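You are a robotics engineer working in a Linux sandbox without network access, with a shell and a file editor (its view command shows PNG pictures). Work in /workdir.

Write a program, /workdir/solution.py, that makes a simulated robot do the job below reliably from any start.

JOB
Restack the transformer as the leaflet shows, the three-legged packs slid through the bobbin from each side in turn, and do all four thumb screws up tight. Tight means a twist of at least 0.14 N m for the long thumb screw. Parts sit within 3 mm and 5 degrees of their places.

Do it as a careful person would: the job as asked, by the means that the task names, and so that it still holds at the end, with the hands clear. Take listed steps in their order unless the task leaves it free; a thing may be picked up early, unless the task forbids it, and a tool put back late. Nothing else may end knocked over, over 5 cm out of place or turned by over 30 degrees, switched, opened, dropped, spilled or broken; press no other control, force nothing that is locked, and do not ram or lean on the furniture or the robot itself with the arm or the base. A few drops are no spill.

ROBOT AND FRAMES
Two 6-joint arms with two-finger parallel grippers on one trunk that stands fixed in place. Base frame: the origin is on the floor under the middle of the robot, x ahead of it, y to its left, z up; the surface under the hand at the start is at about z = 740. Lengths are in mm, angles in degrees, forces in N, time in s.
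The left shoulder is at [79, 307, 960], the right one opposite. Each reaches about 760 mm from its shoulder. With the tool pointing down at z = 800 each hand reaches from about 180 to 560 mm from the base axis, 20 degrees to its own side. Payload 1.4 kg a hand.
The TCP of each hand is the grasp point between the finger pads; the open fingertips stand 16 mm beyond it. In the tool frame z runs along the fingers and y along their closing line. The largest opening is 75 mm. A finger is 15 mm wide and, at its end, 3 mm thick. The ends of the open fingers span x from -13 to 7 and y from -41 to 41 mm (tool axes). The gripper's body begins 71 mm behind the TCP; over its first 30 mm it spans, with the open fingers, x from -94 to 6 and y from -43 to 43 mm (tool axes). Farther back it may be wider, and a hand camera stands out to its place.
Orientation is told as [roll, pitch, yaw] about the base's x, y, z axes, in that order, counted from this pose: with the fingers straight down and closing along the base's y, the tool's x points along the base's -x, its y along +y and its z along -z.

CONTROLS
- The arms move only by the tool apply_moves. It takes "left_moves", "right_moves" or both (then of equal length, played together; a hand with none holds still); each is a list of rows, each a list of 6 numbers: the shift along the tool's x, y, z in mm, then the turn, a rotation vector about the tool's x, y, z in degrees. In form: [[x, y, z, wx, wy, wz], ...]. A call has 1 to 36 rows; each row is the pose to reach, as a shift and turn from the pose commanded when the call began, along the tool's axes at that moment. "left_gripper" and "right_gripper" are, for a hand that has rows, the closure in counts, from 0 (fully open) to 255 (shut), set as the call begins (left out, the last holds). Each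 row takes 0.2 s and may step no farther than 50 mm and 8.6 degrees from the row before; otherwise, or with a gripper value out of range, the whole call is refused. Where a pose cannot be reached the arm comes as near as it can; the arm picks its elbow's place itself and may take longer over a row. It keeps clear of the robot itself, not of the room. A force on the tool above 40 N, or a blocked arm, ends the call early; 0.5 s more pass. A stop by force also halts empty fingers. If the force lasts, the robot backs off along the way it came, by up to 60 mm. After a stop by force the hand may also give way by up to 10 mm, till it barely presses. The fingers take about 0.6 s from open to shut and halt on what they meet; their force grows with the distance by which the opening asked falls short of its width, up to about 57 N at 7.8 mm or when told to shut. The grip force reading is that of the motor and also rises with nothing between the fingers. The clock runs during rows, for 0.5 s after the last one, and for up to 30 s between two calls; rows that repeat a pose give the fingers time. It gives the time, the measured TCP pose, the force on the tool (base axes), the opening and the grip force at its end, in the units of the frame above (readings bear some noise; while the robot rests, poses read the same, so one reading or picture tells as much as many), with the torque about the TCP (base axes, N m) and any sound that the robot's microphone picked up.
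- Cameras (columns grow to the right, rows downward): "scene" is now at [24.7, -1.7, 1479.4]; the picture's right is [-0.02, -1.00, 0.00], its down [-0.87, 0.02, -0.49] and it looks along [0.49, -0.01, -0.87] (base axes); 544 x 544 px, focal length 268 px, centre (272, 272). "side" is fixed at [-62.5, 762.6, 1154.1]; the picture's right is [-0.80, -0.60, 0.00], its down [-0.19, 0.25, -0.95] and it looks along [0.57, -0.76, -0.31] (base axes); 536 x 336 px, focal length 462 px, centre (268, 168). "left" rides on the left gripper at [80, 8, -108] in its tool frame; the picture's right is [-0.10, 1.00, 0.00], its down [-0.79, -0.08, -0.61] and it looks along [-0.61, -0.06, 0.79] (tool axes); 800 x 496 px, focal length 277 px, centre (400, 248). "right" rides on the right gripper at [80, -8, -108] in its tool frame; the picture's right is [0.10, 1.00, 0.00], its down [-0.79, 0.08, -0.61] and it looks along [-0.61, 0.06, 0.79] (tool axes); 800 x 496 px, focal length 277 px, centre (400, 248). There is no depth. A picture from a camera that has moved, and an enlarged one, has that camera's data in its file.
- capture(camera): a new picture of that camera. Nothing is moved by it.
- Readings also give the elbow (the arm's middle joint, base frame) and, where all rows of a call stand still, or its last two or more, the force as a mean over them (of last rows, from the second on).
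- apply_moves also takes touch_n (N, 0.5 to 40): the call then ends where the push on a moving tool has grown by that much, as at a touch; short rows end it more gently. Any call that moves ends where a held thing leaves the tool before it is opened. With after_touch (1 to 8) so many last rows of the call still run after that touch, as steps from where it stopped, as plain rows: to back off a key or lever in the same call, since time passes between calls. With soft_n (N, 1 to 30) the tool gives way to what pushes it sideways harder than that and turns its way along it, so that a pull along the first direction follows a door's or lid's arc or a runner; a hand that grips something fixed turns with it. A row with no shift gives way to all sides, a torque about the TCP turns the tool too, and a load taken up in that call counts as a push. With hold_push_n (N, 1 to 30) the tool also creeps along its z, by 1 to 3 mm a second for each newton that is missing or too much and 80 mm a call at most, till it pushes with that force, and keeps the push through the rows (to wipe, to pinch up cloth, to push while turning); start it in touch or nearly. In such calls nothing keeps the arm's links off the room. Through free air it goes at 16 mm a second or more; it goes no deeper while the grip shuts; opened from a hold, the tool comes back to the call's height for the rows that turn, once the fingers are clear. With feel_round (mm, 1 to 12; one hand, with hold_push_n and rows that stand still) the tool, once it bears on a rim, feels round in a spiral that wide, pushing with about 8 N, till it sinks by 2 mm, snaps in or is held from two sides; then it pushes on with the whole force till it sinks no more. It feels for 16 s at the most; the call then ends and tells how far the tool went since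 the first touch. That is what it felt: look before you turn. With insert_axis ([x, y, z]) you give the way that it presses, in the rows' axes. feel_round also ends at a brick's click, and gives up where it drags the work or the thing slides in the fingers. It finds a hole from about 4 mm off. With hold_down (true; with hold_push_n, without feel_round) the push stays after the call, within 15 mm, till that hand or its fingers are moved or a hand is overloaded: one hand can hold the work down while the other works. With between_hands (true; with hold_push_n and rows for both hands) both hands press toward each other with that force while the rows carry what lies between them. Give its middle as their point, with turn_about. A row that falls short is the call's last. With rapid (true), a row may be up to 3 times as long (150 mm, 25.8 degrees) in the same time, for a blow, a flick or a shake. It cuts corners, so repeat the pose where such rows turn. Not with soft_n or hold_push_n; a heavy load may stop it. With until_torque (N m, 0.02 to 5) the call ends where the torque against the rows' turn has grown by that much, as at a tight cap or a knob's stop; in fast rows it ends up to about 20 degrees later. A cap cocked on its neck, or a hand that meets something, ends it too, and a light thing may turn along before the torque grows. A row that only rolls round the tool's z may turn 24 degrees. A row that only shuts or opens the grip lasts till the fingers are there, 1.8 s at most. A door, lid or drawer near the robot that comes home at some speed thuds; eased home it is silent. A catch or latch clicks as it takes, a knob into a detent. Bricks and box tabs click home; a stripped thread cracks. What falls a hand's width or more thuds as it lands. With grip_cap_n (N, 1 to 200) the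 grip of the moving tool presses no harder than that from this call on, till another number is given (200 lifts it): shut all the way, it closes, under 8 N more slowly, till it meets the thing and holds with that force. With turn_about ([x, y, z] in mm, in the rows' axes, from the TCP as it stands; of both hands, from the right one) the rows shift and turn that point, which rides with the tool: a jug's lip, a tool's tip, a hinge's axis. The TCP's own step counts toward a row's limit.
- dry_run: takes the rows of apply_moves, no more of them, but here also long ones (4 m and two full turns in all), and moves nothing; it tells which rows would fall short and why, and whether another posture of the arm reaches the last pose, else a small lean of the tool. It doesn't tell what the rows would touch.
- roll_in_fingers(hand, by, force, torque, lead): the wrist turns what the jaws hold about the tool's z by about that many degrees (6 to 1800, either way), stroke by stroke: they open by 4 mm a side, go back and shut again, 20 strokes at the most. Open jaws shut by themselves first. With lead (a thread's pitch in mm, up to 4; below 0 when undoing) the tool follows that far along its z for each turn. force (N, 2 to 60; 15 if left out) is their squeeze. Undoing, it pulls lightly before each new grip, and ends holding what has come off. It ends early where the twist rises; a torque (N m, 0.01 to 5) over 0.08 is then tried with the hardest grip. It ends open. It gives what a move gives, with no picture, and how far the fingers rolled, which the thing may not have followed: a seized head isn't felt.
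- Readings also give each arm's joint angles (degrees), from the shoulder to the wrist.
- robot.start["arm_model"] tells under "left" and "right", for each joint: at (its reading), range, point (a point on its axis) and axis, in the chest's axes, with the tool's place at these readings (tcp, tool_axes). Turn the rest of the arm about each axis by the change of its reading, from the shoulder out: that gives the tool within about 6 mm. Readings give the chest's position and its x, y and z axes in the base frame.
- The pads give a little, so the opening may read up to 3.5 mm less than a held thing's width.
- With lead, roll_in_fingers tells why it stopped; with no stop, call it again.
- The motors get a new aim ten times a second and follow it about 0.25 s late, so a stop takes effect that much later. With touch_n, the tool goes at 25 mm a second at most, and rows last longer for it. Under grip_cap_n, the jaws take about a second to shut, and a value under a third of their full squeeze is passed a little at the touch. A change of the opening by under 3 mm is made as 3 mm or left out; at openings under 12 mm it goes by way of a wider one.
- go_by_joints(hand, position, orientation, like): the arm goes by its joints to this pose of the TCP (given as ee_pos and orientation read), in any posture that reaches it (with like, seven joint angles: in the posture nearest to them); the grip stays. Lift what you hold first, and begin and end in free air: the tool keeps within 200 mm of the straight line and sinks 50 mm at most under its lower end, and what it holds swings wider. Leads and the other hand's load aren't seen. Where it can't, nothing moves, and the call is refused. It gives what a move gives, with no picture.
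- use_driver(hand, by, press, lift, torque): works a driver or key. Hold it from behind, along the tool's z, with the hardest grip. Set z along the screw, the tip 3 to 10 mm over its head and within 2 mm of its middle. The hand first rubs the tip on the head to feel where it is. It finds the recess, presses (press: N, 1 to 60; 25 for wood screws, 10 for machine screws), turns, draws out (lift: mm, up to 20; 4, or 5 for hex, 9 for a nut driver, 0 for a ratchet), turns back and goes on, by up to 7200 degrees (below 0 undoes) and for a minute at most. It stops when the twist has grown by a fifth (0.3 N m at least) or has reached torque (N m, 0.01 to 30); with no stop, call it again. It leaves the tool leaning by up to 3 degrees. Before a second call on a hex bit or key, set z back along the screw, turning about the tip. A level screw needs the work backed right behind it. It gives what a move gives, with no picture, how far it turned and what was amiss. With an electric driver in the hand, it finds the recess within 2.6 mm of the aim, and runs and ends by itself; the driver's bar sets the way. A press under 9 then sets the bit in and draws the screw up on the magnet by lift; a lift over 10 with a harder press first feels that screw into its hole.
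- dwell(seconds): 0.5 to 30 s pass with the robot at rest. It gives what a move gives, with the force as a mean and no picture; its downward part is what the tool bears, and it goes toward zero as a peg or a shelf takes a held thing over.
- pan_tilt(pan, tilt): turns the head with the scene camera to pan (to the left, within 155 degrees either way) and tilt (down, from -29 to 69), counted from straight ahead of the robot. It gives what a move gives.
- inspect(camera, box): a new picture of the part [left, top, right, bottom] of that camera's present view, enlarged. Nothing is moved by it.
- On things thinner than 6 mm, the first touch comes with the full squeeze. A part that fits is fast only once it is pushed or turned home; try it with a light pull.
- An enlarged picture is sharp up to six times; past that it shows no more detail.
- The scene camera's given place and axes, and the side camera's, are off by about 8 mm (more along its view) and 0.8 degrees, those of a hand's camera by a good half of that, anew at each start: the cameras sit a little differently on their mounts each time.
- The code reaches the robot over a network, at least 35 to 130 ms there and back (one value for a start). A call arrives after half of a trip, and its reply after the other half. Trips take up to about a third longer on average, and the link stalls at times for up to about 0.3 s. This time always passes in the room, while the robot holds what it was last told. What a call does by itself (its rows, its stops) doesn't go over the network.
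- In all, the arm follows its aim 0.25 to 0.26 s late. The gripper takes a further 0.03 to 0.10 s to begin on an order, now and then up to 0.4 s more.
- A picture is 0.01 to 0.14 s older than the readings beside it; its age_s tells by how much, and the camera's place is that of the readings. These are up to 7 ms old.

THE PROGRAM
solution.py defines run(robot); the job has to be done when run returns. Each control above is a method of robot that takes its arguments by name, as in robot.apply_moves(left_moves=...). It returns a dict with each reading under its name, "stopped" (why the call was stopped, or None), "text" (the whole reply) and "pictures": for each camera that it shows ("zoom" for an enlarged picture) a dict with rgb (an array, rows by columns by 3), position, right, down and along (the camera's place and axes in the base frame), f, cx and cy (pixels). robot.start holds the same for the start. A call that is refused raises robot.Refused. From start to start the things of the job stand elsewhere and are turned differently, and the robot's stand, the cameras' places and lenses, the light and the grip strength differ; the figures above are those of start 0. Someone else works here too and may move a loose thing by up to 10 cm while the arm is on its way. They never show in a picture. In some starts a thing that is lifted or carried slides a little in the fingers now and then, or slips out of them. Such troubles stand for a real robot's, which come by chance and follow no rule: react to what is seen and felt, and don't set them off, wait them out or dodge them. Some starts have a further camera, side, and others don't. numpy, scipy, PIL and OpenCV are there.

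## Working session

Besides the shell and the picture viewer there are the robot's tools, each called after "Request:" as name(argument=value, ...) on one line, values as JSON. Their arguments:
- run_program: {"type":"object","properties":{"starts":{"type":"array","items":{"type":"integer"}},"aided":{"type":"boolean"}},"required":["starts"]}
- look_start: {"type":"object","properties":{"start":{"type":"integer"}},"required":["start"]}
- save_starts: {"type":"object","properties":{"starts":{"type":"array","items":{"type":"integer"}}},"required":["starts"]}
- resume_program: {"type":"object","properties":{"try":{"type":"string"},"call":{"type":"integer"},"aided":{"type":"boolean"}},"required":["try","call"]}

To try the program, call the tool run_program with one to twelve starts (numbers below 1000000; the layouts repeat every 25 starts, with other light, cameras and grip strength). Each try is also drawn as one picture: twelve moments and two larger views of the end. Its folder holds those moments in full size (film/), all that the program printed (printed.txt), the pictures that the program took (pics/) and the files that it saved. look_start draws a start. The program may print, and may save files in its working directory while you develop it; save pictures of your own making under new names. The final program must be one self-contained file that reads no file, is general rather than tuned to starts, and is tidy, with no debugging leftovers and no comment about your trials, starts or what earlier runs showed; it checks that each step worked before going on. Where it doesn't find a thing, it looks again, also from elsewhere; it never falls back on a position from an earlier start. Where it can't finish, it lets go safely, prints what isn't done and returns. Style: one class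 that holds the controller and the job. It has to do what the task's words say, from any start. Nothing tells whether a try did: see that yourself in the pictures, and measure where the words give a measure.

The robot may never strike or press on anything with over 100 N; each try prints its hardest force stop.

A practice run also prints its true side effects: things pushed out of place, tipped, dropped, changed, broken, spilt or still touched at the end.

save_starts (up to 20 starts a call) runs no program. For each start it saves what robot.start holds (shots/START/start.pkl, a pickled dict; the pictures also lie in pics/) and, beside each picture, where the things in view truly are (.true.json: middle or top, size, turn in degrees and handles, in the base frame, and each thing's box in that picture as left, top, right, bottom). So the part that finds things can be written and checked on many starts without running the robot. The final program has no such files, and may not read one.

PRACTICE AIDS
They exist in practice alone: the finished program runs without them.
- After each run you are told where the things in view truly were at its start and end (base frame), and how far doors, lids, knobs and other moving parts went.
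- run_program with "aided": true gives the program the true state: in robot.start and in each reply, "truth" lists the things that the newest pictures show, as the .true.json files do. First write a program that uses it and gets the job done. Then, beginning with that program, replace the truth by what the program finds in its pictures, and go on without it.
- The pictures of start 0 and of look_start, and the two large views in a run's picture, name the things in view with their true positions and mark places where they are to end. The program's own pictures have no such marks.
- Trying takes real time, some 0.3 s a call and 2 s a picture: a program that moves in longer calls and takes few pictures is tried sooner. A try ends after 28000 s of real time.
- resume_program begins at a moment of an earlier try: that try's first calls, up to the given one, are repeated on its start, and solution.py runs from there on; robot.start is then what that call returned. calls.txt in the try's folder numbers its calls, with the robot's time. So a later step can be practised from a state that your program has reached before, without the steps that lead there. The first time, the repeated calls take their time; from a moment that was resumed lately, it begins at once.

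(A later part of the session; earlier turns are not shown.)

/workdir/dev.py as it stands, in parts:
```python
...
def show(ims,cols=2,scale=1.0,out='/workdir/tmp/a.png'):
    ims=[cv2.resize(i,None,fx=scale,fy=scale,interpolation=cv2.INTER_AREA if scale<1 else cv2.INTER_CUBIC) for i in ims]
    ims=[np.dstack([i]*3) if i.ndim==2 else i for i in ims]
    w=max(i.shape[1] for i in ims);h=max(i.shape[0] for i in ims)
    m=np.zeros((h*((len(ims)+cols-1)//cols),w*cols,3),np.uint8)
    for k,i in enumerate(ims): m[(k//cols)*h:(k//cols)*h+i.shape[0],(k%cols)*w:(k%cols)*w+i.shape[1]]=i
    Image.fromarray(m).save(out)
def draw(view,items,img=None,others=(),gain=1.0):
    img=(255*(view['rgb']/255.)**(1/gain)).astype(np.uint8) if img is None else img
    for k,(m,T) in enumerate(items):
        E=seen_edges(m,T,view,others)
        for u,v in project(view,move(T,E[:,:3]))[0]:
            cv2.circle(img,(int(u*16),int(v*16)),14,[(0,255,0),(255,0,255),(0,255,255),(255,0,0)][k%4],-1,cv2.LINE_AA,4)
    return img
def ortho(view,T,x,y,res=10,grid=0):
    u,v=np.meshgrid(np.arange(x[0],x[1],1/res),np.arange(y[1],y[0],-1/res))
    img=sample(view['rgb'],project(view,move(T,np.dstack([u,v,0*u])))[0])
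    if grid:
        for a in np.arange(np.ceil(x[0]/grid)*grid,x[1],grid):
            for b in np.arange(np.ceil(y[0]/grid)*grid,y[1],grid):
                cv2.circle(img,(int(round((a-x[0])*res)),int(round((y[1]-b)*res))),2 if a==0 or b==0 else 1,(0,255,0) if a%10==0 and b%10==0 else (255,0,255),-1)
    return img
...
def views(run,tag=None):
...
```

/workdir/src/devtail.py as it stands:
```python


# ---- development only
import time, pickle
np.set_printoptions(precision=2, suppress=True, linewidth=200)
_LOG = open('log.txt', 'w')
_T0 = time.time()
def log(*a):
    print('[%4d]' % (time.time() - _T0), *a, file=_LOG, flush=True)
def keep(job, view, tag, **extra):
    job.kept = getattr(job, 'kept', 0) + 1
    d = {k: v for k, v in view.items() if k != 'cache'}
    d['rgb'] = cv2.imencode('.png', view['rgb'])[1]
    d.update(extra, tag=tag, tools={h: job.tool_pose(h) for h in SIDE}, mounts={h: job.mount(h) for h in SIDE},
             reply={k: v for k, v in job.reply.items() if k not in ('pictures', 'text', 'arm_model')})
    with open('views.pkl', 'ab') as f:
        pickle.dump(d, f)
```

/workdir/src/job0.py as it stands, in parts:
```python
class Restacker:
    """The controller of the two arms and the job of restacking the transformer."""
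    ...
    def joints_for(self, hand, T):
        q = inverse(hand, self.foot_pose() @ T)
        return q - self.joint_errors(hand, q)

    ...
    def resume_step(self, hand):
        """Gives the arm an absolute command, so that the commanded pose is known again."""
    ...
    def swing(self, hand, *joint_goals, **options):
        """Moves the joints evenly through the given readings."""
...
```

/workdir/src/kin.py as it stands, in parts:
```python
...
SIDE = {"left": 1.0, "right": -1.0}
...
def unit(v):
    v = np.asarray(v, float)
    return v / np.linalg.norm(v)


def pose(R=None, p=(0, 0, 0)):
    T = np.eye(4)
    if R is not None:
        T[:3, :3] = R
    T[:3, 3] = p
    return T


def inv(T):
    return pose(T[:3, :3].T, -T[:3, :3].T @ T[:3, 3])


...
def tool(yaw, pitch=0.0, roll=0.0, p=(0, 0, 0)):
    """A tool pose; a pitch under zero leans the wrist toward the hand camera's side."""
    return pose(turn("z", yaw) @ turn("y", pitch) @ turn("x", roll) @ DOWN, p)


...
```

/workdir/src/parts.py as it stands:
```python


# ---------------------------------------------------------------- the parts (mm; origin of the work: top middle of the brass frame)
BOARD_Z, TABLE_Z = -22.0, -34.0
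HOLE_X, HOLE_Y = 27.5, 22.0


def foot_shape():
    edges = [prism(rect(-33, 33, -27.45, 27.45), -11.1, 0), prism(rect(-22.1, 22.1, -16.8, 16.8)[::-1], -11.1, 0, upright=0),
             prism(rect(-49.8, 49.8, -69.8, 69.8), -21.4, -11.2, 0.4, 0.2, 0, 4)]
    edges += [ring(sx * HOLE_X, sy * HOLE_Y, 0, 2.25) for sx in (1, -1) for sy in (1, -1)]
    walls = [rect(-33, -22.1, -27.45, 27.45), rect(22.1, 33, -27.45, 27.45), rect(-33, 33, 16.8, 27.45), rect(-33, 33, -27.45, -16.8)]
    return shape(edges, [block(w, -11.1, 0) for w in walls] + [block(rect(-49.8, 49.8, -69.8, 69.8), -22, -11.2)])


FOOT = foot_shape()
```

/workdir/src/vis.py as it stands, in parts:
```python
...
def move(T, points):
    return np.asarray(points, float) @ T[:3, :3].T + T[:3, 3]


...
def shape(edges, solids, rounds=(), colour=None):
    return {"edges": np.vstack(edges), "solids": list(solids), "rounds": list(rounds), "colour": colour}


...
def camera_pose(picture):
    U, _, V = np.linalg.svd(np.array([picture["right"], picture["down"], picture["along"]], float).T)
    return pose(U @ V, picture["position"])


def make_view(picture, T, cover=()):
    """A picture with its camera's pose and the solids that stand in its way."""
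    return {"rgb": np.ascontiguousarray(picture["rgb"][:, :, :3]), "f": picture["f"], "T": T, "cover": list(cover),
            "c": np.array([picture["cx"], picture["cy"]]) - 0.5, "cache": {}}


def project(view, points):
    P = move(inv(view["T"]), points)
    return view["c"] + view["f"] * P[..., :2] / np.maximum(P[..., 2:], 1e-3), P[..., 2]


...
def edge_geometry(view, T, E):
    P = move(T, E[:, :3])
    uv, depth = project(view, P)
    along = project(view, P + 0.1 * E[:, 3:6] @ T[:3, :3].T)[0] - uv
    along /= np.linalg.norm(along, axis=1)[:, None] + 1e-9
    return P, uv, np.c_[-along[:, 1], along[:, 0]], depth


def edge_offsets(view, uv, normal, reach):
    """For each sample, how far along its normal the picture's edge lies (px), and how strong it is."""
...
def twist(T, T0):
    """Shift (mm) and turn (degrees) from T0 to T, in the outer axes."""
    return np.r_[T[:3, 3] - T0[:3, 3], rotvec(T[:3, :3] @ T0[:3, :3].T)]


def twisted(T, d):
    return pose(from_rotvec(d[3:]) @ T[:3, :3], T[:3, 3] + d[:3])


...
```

View /workdir/tmp/a.png

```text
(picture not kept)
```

View /workdir/tmp/b.png

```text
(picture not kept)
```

```bash
cd /workdir
cat > t6.py <<'EOF'
from dev import *
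ims=[]
P=np.array([[0,0,1,6.5],[1,0,0,0],[0,1,0,0],[0,0,0,1.]])
for r in ('007_start4','007_start8'):
  V=views(r,'own')
  for v in (V[2],V[7]):
    v['rgb']=(255*(v['rgb']/255.)**(1/2.2)).astype(np.uint8)
    print(v['reply'][v['hand']+'_opening'],v['mounts'][v['hand']][:3,3])
    ims.append(ortho(v,v['tools'][v['hand']]@P,(-55,55),(-65,25),8,5))
show(ims,2,1)
EOF
python3 t6.py
```

```text
34.9 [  78.82   11.54 -113.18]
34.9 [  81.21   -7.79 -109.21]
35.0 [  76.67    3.82 -106.95]
35.0 [  75.95   -6.12 -105.78]
```

View /workdir/tmp/a.png

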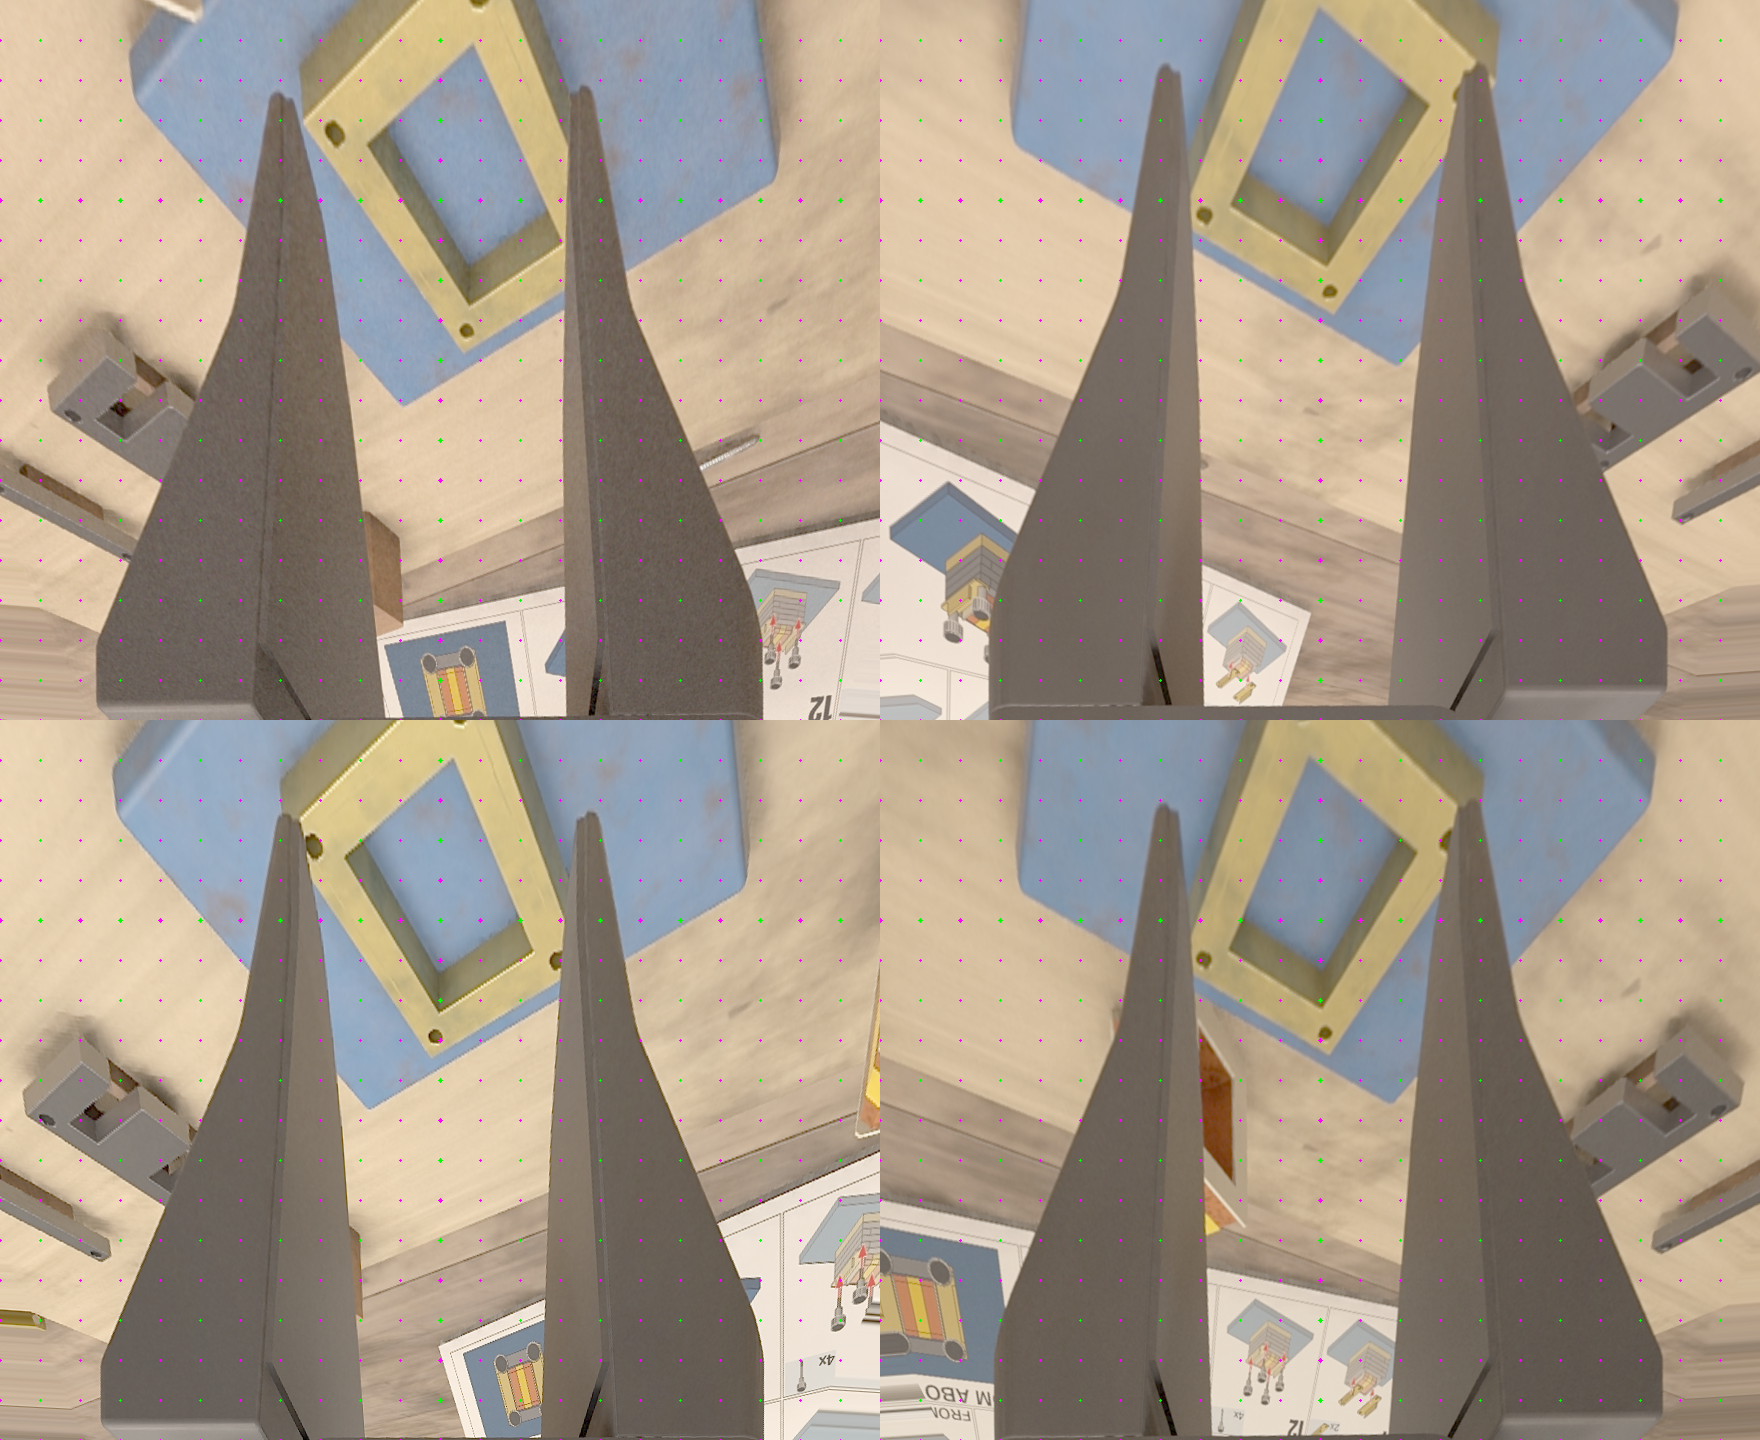

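```bash
cd /workdir && cat > t7.py <<'EOF'
from dev import *
import inspect as ins
def fing(opening,o0=2.9,o1=7.2,z1=-13.3,o2=22.3,z2=-51.1,xa=-4.1,ya=0.,xb=-24.3,yb=1.,xc=-44.1,yc=2.2,xd=-62.,yd=3.,tip=15.5,e1=4.1):
    rows=[]
    def L(a,b,w,n): 
        a,b=np.array(a),np.array(b); return np.c_[a+(b-a)*((np.arange(n)+.5)/n)[:,None],np.tile(np.r_[unit(b-a),1,0,0,1,0,0,w],(n,1))]
    for s in (1,-1):
        P=lambda x,y,z:(x,s*(opening/2+y),z)
        rows+=[L(P(6,o0,14),P(6,o1,z1),1,20),L(P(6,o1,z1),P(6,o2,z2),1,20),L(P(6,.8,tip),P(6,2.2,tip),2,3),
               L(P(xa,ya,15),P(xb,yb,-5),1,12),L(P(xb,yb,-5),P(xc,yc,-25),1,12),L(P(xc,yc,-25),P(xd,yd,-37),1,8)]
    return shape(rows,[])
par={k:p.default for k,p in list(ins.signature(fing).parameters.items())[1:]}
G=[]
for r in ('007_start4','007_start8'):
    V=views(r,'own')
    for h in SIDE:
        vs=[v for v in V if v['hand']==h][:4]
        nominal=pose(np.array([[-.1*SIDE[h],1,0],[-.79,-.08*SIDE[h],-.61],[-.61,-.06*SIDE[h],.79]]).T,(80,8*SIDE[h],-108))
        for v in vs: v['T']=v['mounts'][h]; v['o']=v['reply'][h+'_opening']
        G.append([vs,np.eye(4),h])
free=[k for k in par if k not in ('ya','e1','tip')]
def rows(v,T,reach):
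    E=fing(v['o'],**par)['edges']; P,uv,n,depth=edge_geometry(v,T,E); sc=v['f']/depth
    ok=(uv>3).all(1)&(uv<[796,492]).all(1)
    off,firm=edge_offsets(v,uv,n,reach*np.median(sc)); lat=np.c_[n,-((uv-v['c'])*n).sum(1)/v['f']]@v['T'][:3,:3].T
    J=np.c_[lat,np.radians(np.cross(P-T[:3,3],lat)),np.array([((move(T,fing(v['o'],**{**par,k:par[k]+1e-4})['edges'][:,:3])-P)*lat).sum(1)/1e-4 for k in free]).T]
    y=off/sc; return J,y,ok*firm**2*E[:,12]/(1+(y/(.5*reach))**2)**2
for reach in (4,3,3,2,2,1.5,1,1,.7,.5,.5,.4,.4,.3,.3):
    H=np.eye(len(free))*(.05 if reach<2 else 100); g=np.zeros(len(free)); st=[]
    for Gk in G:
        J,y,w=[np.concatenate(a) for a in zip(*[rows(v,Gk[1],reach) for v in Gk[0]])]
        A=J.T@(J*w[:,None]);b=J.T@(w*y);K0=np.diag(.1/np.array([5,5,5,.5,.5,.5])**2);A[:6,:6]+=K0;b[:6]-=K0@twist(Gk[1],np.eye(4))
        K=A[6:,:6]@np.linalg.inv(A[:6,:6]); H+=A[6:,6:]-K@A[:6,6:]; g+=b[6:]-K@b[:6]; st.append((A,b,np.sqrt((w*y*y).sum()/w.sum()),w.mean()))
    d=np.linalg.solve(H,g)
    for k,x in zip(free,d): par[k]+=x
    for Gk,(A,b,_,_) in zip(G,st): Gk[1]=twisted(Gk[1],np.linalg.solve(A[:6,:6],b[:6]-A[:6,6:]@d))
print({k:round(float(x),2) for k,x in par.items()},np.array([s[2:] for s in st]).T)
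for Gk in G: print(twist(Gk[1],np.eye(4)),(inv(Gk[1])@Gk[0][0]['T'])[:3,3])
show([draw(G[i][0][k],[(fing(G[i][0][k]['o'],**par),G[i][1])],gain=2) for i,k in ((0,0),(1,2),(2,3),(3,0))],2,1)
EOF
python3 t7.py
```

```text
{'o0': 3.04, 'o1': 7.6, 'z1': -11.95, 'o2': 23.58, 'z2': -50.6, 'xa': -5.75, 'ya': 0.0, 'xb': -23.24, 'yb': 0.34, 'xc': -42.14, 'yc': 1.76, 'xd': -53.16, 'yd': 2.47, 'tip': 15.5, 'e1': 4.1} [[0.05 0.05 0.04 0.04]
 [0.65 0.65 0.71 0.7 ]]
[-0.07 -1.2  -0.68  0.09 -0.11 -0.57] [  78.54   13.35 -112.67]
[ 1.36  0.14 -0.1   0.08  0.   -0.09] [  79.87   -7.96 -109.1 ]
[-0.39 -0.36 -0.46 -0.11 -0.17 -0.22] [  76.73    4.68 -106.71]
[ 0.35 -0.19 -0.55  0.45 -0.03 -0.23] [  75.57   -6.46 -105.22]
```

View /workdir/tmp/a.png

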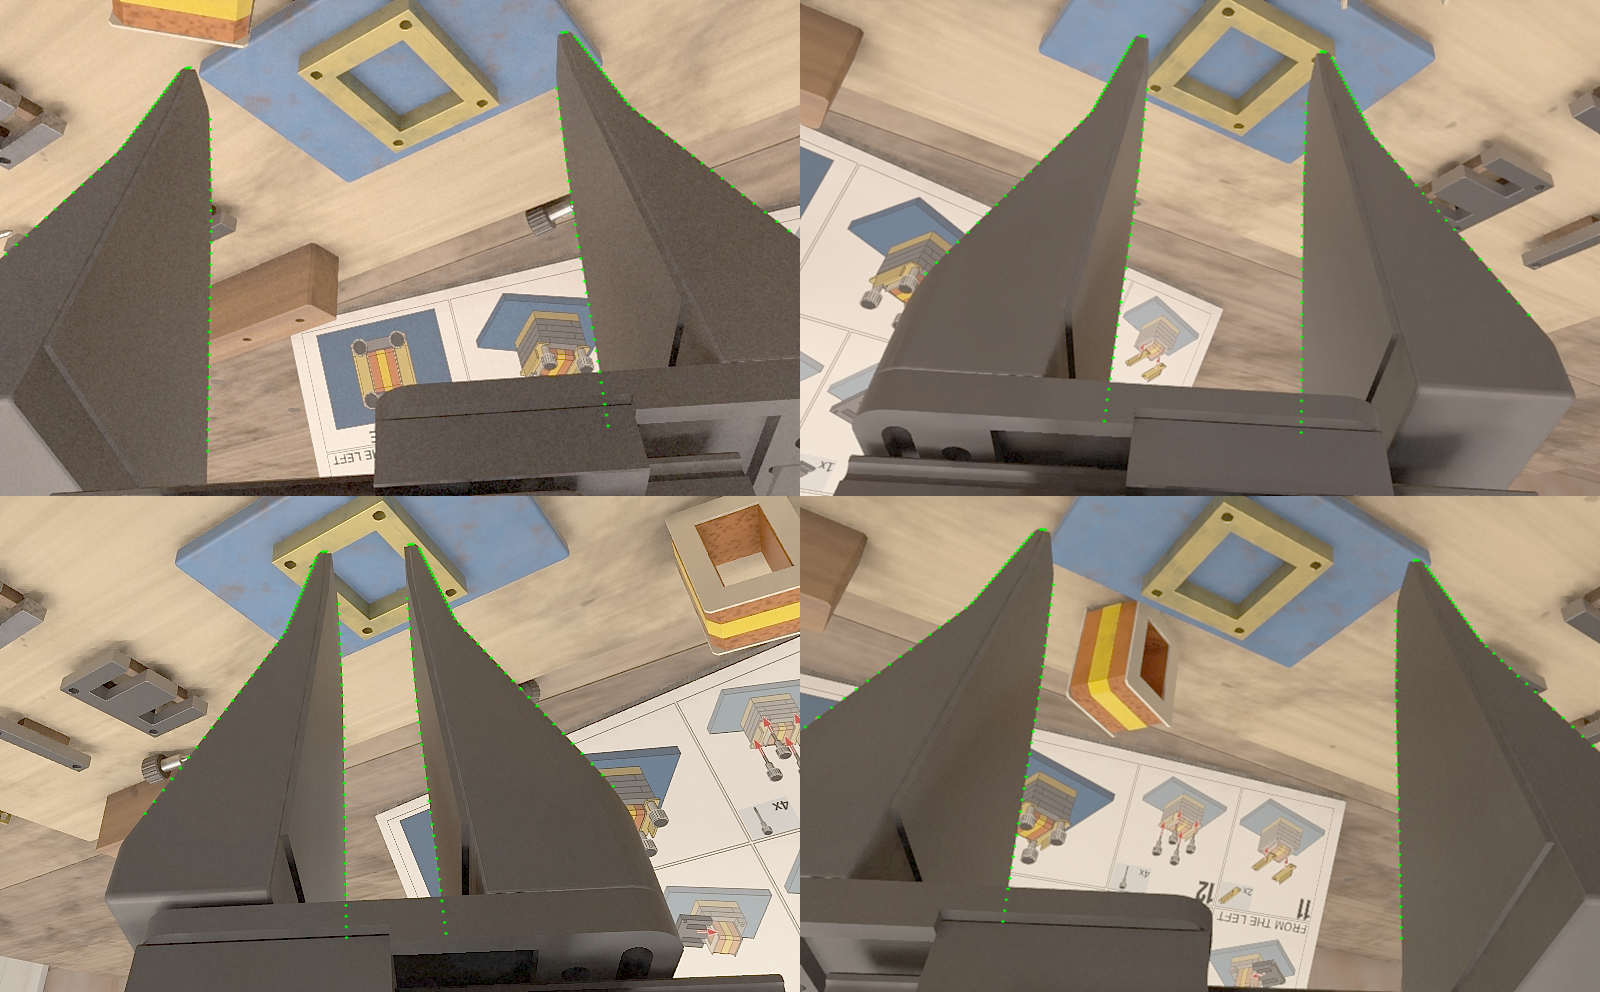

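```bash
cd /workdir && cat > exp/d4.py <<'EOF'
def run(robot):
    j=Restacker(robot)
    F=j.foot_guess[:3,3]
    for h,s in SIDE.items():
        j.resume_step(h); j.swing(h,j.joints_for(h,tool(s*20,0,0,np.array([250,s*520,1000])-F)))
    j.reply=robot.pan_tilt(pan=0,tilt=58)
    r=robot.capture(camera='scene'); pic=r['pictures']['scene']
    th=r['truth']
    b=[t for t in th if 'board' in t['name']]; f=[t for t in th if 'foot' in t['name']]
    F=np.array(f[0]['centre']) if f else np.array(b[0]['centre'])+[10,0,0]; F[2]=774
    v=make_view(pic,camera_pose(pic)); keep(j,v,'full',F=F,truth=th,start_truth=robot.start['truth'])
    uv=project(v,F+np.array([(x,y,-25) for x in(-210,215) for y in(-490,490)]))[0]
    lo,hi=uv.min(0),uv.max(0); n=np.ceil((hi-lo)/100).astype(int); size=int(np.ceil(((hi-lo)/n).max())); c=((lo+hi-n*size)/2).astype(int)
    rows=[[robot.inspect(camera='scene',box=[int(x) for x in (c[0]+i*size,c[1]+k*size,c[0]+(i+1)*size,c[1]+(k+1)*size)]) for i in range(n[0])] for k in range(n[1])]
    p=dict(rows[0][0]['pictures']['zoom']); p['rgb']=np.vstack([np.hstack([r['pictures']['zoom']['rgb'] for r in row]) for row in rows])
    keep(j,make_view(p,camera_pose(p)),'mosaic',F=F,truth=[t for row in rows for r in row for t in r.get('truth',[])]+th)
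    if 'side' in robot.start['pictures']:
        pic=robot.capture(camera='side')['pictures']['side']; keep(j,make_view(pic,camera_pose(pic)),'side')
    print(n,size)
EOF
cat src/kin.py src/vis.py src/parts.py src/job0.py src/devtail.py exp/d4.py > solution.py
```

```text
(no output)
```

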